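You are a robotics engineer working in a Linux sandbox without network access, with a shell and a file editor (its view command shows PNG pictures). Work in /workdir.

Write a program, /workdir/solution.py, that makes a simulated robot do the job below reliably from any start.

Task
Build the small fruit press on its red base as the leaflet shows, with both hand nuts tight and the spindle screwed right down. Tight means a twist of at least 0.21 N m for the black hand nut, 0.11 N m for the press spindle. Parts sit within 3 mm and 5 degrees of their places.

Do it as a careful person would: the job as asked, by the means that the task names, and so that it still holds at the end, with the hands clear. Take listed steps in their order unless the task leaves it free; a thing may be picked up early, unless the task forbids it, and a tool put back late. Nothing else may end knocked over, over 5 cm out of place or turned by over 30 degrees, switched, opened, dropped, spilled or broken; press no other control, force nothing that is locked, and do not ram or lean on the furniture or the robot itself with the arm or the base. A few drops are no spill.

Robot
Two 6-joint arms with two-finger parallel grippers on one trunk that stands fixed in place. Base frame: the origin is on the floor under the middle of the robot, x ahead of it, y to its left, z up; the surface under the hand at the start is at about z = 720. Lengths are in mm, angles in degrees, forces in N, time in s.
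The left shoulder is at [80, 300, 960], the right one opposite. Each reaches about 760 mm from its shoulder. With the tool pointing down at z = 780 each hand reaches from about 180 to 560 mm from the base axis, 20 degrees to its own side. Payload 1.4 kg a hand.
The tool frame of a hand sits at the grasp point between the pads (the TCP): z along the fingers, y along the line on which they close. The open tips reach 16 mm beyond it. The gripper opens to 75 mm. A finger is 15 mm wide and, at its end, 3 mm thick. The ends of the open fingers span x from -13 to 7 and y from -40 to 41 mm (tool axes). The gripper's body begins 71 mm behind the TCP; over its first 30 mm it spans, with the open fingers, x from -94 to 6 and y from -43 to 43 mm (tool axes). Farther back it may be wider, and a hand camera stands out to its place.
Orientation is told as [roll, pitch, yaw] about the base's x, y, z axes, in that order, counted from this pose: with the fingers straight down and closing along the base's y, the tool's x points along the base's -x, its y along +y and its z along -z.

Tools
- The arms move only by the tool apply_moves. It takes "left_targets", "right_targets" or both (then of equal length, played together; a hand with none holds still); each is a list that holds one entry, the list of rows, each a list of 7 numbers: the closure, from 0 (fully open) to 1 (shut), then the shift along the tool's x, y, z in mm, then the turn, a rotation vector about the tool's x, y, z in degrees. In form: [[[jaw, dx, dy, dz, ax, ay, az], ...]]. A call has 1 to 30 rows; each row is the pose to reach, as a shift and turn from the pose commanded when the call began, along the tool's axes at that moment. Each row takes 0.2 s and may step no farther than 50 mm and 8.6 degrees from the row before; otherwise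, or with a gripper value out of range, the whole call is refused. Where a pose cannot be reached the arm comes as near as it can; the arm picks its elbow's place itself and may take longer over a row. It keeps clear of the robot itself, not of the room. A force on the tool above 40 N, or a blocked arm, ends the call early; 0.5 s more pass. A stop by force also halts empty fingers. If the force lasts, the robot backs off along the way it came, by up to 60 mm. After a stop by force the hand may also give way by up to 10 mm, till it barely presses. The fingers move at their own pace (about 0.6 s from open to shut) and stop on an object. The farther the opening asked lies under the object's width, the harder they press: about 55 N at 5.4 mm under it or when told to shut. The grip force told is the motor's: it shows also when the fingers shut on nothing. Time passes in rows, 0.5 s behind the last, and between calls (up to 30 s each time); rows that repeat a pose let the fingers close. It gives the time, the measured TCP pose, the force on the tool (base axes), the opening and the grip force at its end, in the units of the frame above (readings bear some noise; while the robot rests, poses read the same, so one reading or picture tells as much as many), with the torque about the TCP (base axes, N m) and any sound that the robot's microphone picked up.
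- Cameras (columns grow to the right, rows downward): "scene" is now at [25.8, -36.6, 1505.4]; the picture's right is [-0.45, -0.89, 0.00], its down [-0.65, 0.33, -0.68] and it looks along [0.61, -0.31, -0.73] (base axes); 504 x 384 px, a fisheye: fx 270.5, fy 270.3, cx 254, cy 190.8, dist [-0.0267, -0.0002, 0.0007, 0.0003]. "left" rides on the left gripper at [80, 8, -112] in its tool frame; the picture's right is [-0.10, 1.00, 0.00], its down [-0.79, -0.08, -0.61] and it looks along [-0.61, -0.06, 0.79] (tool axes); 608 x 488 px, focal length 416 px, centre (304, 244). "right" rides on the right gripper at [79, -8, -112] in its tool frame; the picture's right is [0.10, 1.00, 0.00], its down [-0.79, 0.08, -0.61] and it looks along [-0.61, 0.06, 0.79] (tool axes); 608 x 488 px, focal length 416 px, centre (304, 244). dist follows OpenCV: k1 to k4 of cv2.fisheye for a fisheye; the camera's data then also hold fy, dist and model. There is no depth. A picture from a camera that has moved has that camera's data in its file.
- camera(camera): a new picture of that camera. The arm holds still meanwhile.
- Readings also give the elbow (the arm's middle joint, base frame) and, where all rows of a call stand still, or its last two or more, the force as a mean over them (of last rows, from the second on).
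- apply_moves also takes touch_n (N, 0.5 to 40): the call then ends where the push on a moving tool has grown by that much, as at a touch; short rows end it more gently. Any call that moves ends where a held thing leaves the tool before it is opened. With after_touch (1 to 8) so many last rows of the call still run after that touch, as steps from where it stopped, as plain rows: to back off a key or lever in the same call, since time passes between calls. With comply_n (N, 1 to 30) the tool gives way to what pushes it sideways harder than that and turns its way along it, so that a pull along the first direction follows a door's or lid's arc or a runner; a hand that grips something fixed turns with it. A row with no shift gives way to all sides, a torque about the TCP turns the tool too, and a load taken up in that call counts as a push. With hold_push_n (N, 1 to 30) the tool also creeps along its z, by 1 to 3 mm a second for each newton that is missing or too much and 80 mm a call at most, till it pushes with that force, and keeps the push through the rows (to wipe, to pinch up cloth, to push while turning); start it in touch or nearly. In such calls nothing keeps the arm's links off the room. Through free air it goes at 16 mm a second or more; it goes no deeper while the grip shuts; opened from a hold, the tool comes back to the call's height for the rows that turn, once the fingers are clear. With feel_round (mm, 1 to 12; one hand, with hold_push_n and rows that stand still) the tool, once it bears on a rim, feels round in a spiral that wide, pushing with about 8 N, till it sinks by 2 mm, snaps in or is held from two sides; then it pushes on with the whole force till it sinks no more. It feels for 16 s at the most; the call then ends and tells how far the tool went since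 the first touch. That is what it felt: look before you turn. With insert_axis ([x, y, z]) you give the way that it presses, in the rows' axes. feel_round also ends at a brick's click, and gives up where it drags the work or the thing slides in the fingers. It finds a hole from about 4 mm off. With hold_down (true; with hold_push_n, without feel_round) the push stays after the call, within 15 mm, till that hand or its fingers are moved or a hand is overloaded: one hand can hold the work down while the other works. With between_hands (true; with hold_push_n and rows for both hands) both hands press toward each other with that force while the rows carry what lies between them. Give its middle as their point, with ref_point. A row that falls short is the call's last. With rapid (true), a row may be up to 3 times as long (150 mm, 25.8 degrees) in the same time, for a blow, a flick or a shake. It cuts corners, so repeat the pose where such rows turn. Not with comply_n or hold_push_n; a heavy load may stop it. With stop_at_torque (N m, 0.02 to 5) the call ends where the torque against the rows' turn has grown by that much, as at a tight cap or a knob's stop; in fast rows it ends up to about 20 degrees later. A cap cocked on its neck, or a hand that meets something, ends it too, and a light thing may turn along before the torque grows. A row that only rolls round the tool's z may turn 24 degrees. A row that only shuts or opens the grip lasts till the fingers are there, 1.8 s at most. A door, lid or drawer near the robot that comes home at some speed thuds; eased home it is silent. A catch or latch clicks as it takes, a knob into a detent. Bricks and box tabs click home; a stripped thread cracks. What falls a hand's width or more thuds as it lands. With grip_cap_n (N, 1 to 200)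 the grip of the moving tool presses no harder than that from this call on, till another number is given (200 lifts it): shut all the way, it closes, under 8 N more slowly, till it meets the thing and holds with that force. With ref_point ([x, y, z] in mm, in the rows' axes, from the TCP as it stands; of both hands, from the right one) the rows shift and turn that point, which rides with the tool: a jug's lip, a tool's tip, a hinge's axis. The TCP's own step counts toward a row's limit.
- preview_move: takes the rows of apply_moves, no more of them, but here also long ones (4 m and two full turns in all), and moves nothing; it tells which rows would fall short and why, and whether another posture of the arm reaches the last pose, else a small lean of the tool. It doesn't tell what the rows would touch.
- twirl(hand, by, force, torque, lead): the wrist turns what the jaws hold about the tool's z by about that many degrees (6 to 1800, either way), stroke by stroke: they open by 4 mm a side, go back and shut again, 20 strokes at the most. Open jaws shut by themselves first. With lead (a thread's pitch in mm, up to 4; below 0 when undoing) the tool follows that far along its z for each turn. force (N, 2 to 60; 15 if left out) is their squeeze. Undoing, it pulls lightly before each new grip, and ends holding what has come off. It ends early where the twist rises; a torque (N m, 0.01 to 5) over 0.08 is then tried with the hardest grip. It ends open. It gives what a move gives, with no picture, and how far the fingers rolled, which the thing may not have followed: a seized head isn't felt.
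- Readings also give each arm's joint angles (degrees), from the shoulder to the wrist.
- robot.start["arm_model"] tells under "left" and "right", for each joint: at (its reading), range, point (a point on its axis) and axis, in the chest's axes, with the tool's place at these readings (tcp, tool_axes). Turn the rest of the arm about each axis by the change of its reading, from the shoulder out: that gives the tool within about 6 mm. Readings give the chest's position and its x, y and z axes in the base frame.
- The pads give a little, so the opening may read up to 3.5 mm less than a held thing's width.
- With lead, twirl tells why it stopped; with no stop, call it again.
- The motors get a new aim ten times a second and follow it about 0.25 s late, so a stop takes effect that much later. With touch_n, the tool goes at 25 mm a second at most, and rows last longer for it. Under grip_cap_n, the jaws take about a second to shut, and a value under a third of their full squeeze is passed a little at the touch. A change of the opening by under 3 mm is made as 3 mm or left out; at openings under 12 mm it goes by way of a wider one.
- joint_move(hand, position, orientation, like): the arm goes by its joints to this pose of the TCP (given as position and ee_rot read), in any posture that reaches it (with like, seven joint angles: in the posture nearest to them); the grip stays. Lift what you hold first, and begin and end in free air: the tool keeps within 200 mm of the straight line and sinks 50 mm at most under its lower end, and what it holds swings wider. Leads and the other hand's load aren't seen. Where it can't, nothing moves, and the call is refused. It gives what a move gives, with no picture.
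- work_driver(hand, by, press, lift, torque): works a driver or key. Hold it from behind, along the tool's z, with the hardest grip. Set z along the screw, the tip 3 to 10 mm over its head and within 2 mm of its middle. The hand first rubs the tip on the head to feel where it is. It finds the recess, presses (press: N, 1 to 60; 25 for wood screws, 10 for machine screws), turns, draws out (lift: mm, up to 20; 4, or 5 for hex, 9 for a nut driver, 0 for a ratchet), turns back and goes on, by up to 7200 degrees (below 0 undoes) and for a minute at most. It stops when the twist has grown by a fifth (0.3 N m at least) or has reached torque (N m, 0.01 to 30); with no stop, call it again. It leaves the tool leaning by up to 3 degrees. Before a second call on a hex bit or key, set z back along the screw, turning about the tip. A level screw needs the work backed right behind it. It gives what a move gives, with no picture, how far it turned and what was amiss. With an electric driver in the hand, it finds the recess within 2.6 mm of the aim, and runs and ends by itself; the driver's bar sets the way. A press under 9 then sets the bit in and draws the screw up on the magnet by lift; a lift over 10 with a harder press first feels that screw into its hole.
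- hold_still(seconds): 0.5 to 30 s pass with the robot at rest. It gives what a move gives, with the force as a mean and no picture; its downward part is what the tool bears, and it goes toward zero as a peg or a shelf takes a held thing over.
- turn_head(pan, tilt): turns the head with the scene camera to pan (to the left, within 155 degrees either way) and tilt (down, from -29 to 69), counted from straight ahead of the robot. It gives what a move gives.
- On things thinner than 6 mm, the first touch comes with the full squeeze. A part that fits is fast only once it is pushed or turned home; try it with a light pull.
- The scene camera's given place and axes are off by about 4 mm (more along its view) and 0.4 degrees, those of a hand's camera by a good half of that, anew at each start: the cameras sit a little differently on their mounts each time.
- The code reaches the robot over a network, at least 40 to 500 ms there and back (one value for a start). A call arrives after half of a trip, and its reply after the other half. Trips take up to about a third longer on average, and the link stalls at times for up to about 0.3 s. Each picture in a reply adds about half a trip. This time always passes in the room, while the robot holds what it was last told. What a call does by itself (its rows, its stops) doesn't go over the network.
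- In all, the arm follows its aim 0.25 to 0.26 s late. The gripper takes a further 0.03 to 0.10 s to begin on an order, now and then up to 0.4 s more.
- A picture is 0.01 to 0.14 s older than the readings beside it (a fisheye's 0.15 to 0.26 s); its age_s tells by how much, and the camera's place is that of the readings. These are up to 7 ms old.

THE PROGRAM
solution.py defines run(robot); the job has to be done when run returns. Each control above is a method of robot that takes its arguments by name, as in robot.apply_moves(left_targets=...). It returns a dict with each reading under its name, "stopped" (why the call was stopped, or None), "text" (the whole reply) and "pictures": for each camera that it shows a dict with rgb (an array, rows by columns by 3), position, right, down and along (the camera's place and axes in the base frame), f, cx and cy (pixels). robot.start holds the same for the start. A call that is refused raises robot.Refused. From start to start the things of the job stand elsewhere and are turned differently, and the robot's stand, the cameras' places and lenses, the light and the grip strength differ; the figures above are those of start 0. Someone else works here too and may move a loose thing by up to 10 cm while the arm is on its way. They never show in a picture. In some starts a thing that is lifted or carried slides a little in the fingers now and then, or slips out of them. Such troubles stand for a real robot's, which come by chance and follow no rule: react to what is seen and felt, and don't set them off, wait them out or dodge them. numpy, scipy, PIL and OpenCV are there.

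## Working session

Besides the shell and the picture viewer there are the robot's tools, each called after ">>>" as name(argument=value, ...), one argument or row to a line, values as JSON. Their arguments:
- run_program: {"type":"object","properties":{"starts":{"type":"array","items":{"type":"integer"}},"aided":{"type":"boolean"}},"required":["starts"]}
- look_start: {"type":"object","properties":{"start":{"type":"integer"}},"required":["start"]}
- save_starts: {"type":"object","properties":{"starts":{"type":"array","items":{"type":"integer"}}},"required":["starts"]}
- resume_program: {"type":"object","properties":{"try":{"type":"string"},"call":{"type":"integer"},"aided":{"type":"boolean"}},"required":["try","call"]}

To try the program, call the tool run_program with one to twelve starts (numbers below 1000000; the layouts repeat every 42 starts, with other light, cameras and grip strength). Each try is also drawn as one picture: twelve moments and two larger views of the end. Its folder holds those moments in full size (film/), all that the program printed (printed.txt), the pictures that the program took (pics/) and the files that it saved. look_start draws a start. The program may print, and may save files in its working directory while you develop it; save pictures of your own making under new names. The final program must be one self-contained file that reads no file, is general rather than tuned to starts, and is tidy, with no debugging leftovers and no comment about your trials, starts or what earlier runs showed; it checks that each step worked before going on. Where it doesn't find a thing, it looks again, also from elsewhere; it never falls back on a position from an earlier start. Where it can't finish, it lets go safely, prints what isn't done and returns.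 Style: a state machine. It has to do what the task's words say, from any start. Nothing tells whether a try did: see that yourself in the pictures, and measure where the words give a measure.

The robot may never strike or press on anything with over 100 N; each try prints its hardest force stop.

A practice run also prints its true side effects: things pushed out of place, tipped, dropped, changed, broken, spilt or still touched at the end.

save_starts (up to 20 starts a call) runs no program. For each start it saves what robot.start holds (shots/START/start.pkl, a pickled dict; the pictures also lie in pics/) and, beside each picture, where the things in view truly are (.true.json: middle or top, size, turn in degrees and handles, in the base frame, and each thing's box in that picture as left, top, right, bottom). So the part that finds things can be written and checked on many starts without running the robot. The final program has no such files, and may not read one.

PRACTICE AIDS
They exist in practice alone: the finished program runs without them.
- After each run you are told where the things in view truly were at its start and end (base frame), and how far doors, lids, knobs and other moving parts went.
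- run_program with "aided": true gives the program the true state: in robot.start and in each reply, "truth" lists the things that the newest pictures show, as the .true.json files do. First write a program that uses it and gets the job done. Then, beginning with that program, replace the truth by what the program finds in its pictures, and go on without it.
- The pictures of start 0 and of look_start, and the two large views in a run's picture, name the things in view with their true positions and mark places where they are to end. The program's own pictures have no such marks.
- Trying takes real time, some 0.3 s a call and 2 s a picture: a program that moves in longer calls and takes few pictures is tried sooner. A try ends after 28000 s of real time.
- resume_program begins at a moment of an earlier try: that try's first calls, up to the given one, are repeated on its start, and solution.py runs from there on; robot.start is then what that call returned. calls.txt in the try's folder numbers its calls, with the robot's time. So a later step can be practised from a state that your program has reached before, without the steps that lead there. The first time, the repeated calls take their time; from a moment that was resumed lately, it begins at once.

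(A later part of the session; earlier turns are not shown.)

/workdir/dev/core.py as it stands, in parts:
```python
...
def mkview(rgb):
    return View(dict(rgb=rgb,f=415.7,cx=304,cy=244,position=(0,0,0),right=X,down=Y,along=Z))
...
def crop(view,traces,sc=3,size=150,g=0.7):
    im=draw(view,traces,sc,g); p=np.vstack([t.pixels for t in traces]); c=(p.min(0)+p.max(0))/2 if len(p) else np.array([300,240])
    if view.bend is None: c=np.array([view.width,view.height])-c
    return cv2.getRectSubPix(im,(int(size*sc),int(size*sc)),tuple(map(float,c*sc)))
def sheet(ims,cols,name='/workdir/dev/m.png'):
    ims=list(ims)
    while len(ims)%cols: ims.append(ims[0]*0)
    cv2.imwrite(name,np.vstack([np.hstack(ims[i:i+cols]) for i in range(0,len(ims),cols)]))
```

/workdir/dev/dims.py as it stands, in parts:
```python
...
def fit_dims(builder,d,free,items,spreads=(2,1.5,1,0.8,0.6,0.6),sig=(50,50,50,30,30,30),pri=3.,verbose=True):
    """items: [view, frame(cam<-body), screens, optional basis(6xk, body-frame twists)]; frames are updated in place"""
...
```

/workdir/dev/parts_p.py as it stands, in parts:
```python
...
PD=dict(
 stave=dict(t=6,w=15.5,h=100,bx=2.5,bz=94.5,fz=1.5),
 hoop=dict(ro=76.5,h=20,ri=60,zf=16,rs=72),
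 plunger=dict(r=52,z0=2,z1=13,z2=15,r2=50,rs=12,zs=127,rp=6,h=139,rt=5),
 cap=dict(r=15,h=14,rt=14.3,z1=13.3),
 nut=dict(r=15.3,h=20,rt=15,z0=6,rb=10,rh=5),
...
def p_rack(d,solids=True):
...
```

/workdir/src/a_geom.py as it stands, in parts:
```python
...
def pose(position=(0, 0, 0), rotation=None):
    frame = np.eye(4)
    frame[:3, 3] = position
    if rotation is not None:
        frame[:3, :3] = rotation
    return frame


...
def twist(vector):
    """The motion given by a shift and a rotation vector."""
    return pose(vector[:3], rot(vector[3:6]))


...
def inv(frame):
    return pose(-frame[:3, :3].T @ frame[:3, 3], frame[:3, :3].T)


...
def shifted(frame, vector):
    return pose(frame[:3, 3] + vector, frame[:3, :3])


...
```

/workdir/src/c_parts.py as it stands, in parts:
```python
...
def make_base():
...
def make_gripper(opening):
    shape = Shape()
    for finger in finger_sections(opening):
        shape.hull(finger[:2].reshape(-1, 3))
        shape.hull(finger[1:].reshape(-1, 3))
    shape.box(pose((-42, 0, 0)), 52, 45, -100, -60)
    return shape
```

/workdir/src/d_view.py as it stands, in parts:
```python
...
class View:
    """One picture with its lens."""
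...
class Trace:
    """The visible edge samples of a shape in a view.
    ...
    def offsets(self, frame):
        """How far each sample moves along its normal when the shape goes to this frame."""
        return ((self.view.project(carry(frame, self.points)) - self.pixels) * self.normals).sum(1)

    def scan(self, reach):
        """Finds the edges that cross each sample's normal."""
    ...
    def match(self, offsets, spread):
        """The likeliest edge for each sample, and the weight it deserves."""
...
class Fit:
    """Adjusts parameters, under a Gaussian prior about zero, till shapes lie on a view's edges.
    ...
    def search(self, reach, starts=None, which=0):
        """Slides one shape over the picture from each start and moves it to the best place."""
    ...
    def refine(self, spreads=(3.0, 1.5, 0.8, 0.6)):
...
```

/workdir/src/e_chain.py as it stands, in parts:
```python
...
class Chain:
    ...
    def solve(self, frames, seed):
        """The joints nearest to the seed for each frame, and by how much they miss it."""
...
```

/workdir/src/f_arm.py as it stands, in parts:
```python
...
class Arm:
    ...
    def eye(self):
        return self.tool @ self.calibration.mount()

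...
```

```bash
cd /workdir && cat > dev/u3.py <<'EOF'
from core import *
import kin
D=pickle.load(open('t5.pkl','rb')); B=make_base()
MOUNT={'left':pose((79.5,7.77,-112.4),Rotation.from_euler('xyz',[-37.75,0,95.6],degrees=True).as_matrix()),'right':pose((79.5,-7.77,-112.4),Rotation.from_euler('xyz',[-37.75,0,84.4],degrees=True).as_matrix())}
for (run,side),rows in D.items():
    L=pickle.load(open(f'../runs/{run}/log.pkl','rb')); H=np.zeros((4,4)); g=np.zeros(4)
    for k,r in enumerate(rows):
        v=View(L[k+(2 if side=='left' else 24)]['pictures'][side]); op=75*(1-[0,0,0.3,0.6,0.85,0,1][k%7]); F=r[2]
        t=Trace(v,B,F,[(make_gripper(op),inv(MOUNT[side]),3)]); t.scan(3); pl,w=t.match(np.zeros(len(t.points)),0.8); w=w/0.5**2
        Jp=np.array([t.offsets(F@twist(0.01*e))/0.01 for e in np.eye(6)]).T; d=t.pixels-v.centre
        Jd=np.c_[(d*t.normals).sum(1)/100,t.normals,(d*t.normals).sum(1)*(d**2).sum(1)/415.7**2/100]
        A=np.linalg.inv(Jp.T@(Jp*w[:,None])); Bm=Jp.T@(Jd*w[:,None]); H+=Jd.T@(Jd*w[:,None])-Bm.T@A@Bm; g+=Jd.T@(w*pl)-Bm.T@A@(Jp.T@(w*pl))
    print(run,side,'f%,cx,cy,k1%',np.linalg.solve(H,g),np.sqrt(np.diag(np.linalg.inv(H))))
EOF
cd dev && python3 u3.py
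```

```text
007_start0 left f%,cx,cy,k1% [-0.28 -0.65 -0.32  0.18] [0.06 0.17 0.26 0.11]
007_start0 right f%,cx,cy,k1% [-0.2  -0.41 -0.1   0.31] [0.07 0.17 0.29 0.12]
007_start1 left f%,cx,cy,k1% [-0.44 -0.57  0.71 -0.38] [0.06 0.17 0.26 0.12]
007_start1 right f%,cx,cy,k1% [ 0.19 -0.79 -0.88  0.71] [0.06 0.18 0.29 0.11]
```

```bash
cd /workdir && cat > dev/u4.py <<'EOF'
from core import *
import dims as _d
exec(open('dims.py').read().split('\n',1)[1])
out,things=pickle.load(open('../runs/010_start0/views.pkl','rb'))
def items_for(name,builder=None):
    its=[]
    for s,n,F,rgb,eye,mount,op in out:
        if n!=name: continue
        v=mkview(rgb); scr=[(make_gripper(op),inv(mount),2)]
        S=globals()['p_'+n](PD[n])
        if n=='stave':
            for nn,FF in things:
                if nn=='stave' and np.abs(FF-F).max()>1: scr.append((S,inv(eye)@FF,1.5))
            scr.append((p_rack(PD['rack']),inv(eye)@F@pose((0,0,-8)),1))
        f=Fit(v,[S],lambda x:[inv(eye)@F@twist(x)],[15,15,1.5,.3,.3,8 if n=='spindle' else 2],scr); f.search(40); f.refine((3,2,1.5)); print(n,f.x,f.share)
        its.append([v,f.scene(f.x)[0],scr])
    return its
if __name__=='__main__':
  ims=[]
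  for name,free in (('stave','t w bx bz'),('hoop','h ri zf rs'),('plunger','z0 z1 z2 r2 rs zs rp h rt'),('bar','l w h rh rc')):
    its=items_for(name); b=globals()['p_'+name]
    d=fit_dims(b,PD[name],free.split(),its,sig=(3,3,1,.2,.2,2))
    for it in its[:2]: ims.append(crop(it[0],[Trace(it[0],b(d),it[1],it[2])],1.5,300))
  sheet(ims,4)
EOF
cd dev && python3 u4.py
```

```text
stave [-9.14  5.33 -0.21 -0.01 -0.01  0.16] [1.]
stave [-8.61  4.72 -0.3   0.04  0.   -0.18] [0.98]
stave [-5.83  3.29 -0.23  0.01 -0.01  0.22] [1.]
stave [-9.3   5.33 -0.24  0.01 -0.02 -0.  ] [1.]
stave [-10.55   7.53  -0.34  -0.04  -0.     0.13] [0.96]
stave [-9.79  7.26 -0.91  0.02 -0.01  0.32] [1.]
stave [-11.05   6.64  -0.36   0.01  -0.02   0.05] [1.]
stave [-9.72  5.6  -0.55  0.01 -0.01  0.12] [1.]
stave [-7.01 -2.07  0.02 -0.   -0.01  0.8 ] [0.97]
stave [-5.72 -1.35 -0.2  -0.09  0.05  0.49] [0.99]
stave [-6.65 -0.74  0.04  0.   -0.02  0.54] [1.]
stave [-7.35 -1.04  0.01 -0.05 -0.02  0.22] [1.]
stave [-6.15 -1.43 -0.01 -0.09 -0.02  0.75] [1.]
stave [-5.68  0.01 -0.43 -0.11  0.07  0.47] [0.93]
stave [-6.19 -0.61 -0.13 -0.01 -0.05  0.32] [1.]
stave [-7.84  0.74 -0.53 -0.02 -0.01  0.32] [1.]
{'t': 5.81, 'w': 15.4, 'bx': 3.17, 'bz': 94.64} share 0.95 rms 0.34
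hoop [ 5.58 -6.8   2.25  0.15 -0.12 -0.01] [0.87]
{'h': 19.45, 'ri': 60.83, 'zf': 14.42, 'rs': 73.99} share 0.83 rms 0.25
plunger [-1.71 -2.08 -0.48  0.09 -0.16  0.  ] [0.79]
plunger [ 1.02 -3.58  2.06  0.24  0.05  0.01] [0.72]
plunger [ 1.95 -3.38  2.17  0.12 -0.17 -0.01] [0.81]
plunger [-0.47 -2.85  1.03  0.09 -0.3   0.  ] [0.86]
{'z0': 2.8, 'z1': 15.45, 'z2': 17.61, 'r2': 50.02, 'rs': 13.89, 'zs': 129.37, 'rp': 6.28, 'h': 138.8, 'rt': 4.77} share 0.87 rms 0.37
bar [ -1.65 -11.79  -0.12   0.01   0.04   0.36] [1.]
bar [-20.38  27.74   0.62  -0.01  -0.01   0.39] [0.07]
bar [ -0.84 -10.38   0.42   0.01   0.24   0.39] [1.]
bar [ -1.29 -11.68  -0.23   0.01   0.05   0.26] [1.]
{'l': 122.94, 'w': 16.96, 'h': 17.47, 'rh': 5.36, 'rc': 6.4} share 0.74 rms 0.18
```

View /workdir/dev/m.png

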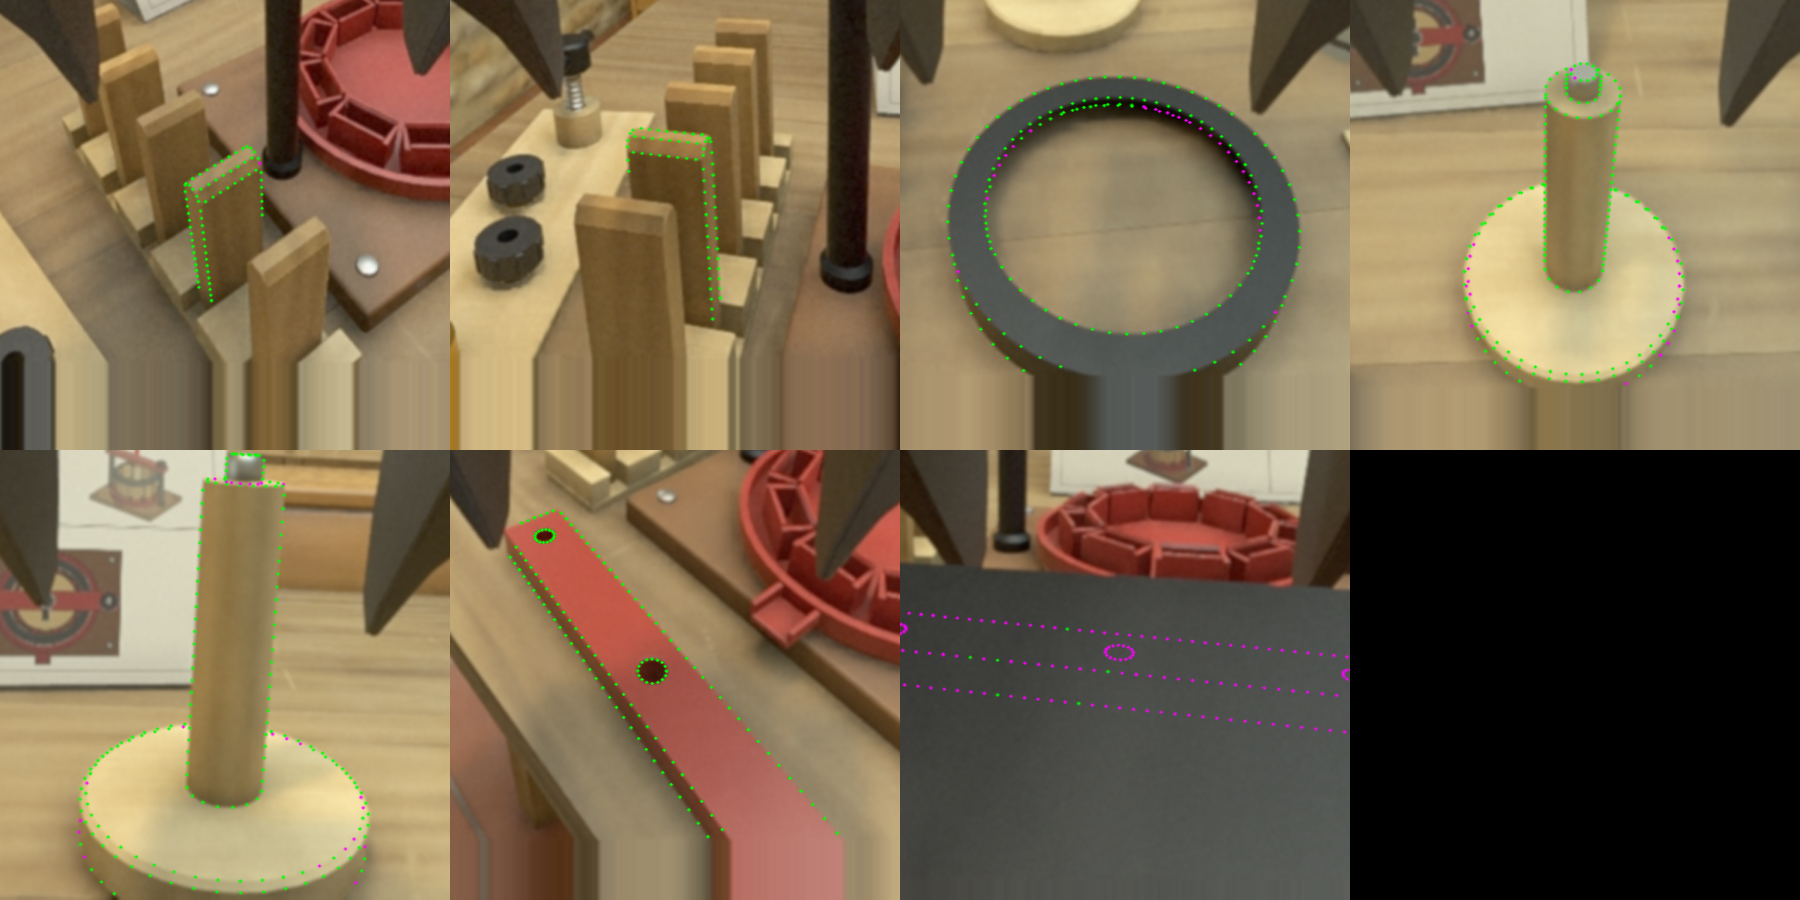

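```bash
cd /workdir && cat > dev/u5.py <<'EOF'
from u4 import *
for i,o in enumerate(out):
    if o[1]=='spindle': out[i]=(o[0],o[1],shifted(o[2],(-8,8,0)),*o[3:])
ims=[]
for name,free in (('cap','r h rt'),('nut','r h rt z0 rh rb'),('spindle','r z0 h rs zb rb l')):
    its=items_for(name); b=globals()['p_'+name]
    d=fit_dims(b,PD[name],free.split(),its,sig=(3,3,.3,.1,.1,2))
    for it in its[:4]: ims.append(crop(it[0],[Trace(it[0],b(d),it[1],it[2])],3 if name=='spindle' else 4.5,150 if name=='spindle' else 100,0.5))
    if name=='spindle':
        h=[[v,F.copy(),s] for v,F,s in its]; fit_dims(p_holder,PD['holder'],['r','h'],h,spreads=(3,3,2,1,1),sig=(.5,.5,.3,.1,.1,2))
sheet(ims,4)
EOF
cd dev && python3 u5.py
```

```text
cap [-5.79 -8.88 -0.44 -0.02 -0.    0.  ] [1.]
cap [-6.06 -8.92 -0.07 -0.    0.   -0.  ] [1.]
{'r': 15.02, 'h': 14.16, 'rt': 14.06} share 0.9 rms 0.23
nut [ -8.52 -11.59   1.5    0.03  -0.03  -0.  ] [0.93]
nut [-6.57 -9.49  1.92  0.09 -0.07  0.  ] [0.92]
nut [ -6.53 -10.99   1.06   0.03  -0.04  -0.  ] [0.94]
nut [ -9.91 -13.     1.75   0.03  -0.01  -0.  ] [0.93]
nut [ -8.95 -12.09   1.3    0.09  -0.02   0.01] [0.95]
nut [ -8.29 -11.84   1.08   0.04  -0.03  -0.  ] [0.99]
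nut [ -7.93 -11.15   1.49   0.06  -0.02  -0.  ] [0.94]
{'r': 15.98, 'h': 19.74, 'rt': 15.87, 'z0': 5.87, 'rh': 5.08, 'rb': 10.22} share 0.86 rms 0.35
spindle [-0.34 -3.82 -1.31  0.01  0.    1.09] [1.]
spindle [ 2.7  -3.86 -2.29 -0.01  0.07  0.53] [0.94]
spindle [-0.03 -4.37 -2.57  0.08  0.01  1.92] [0.89]
spindle [ 0.33 -3.33 -1.22  0.01 -0.02  1.09] [0.94]
{'r': 13.67, 'z0': 55.81, 'h': 73.59, 'rs': 5.92, 'zb': 64.81, 'rb': 5.81, 'l': 37.4} share 0.89 rms 0.33
{'r': 15.85, 'h': 25.14} share 0.92 rms 0.6
```

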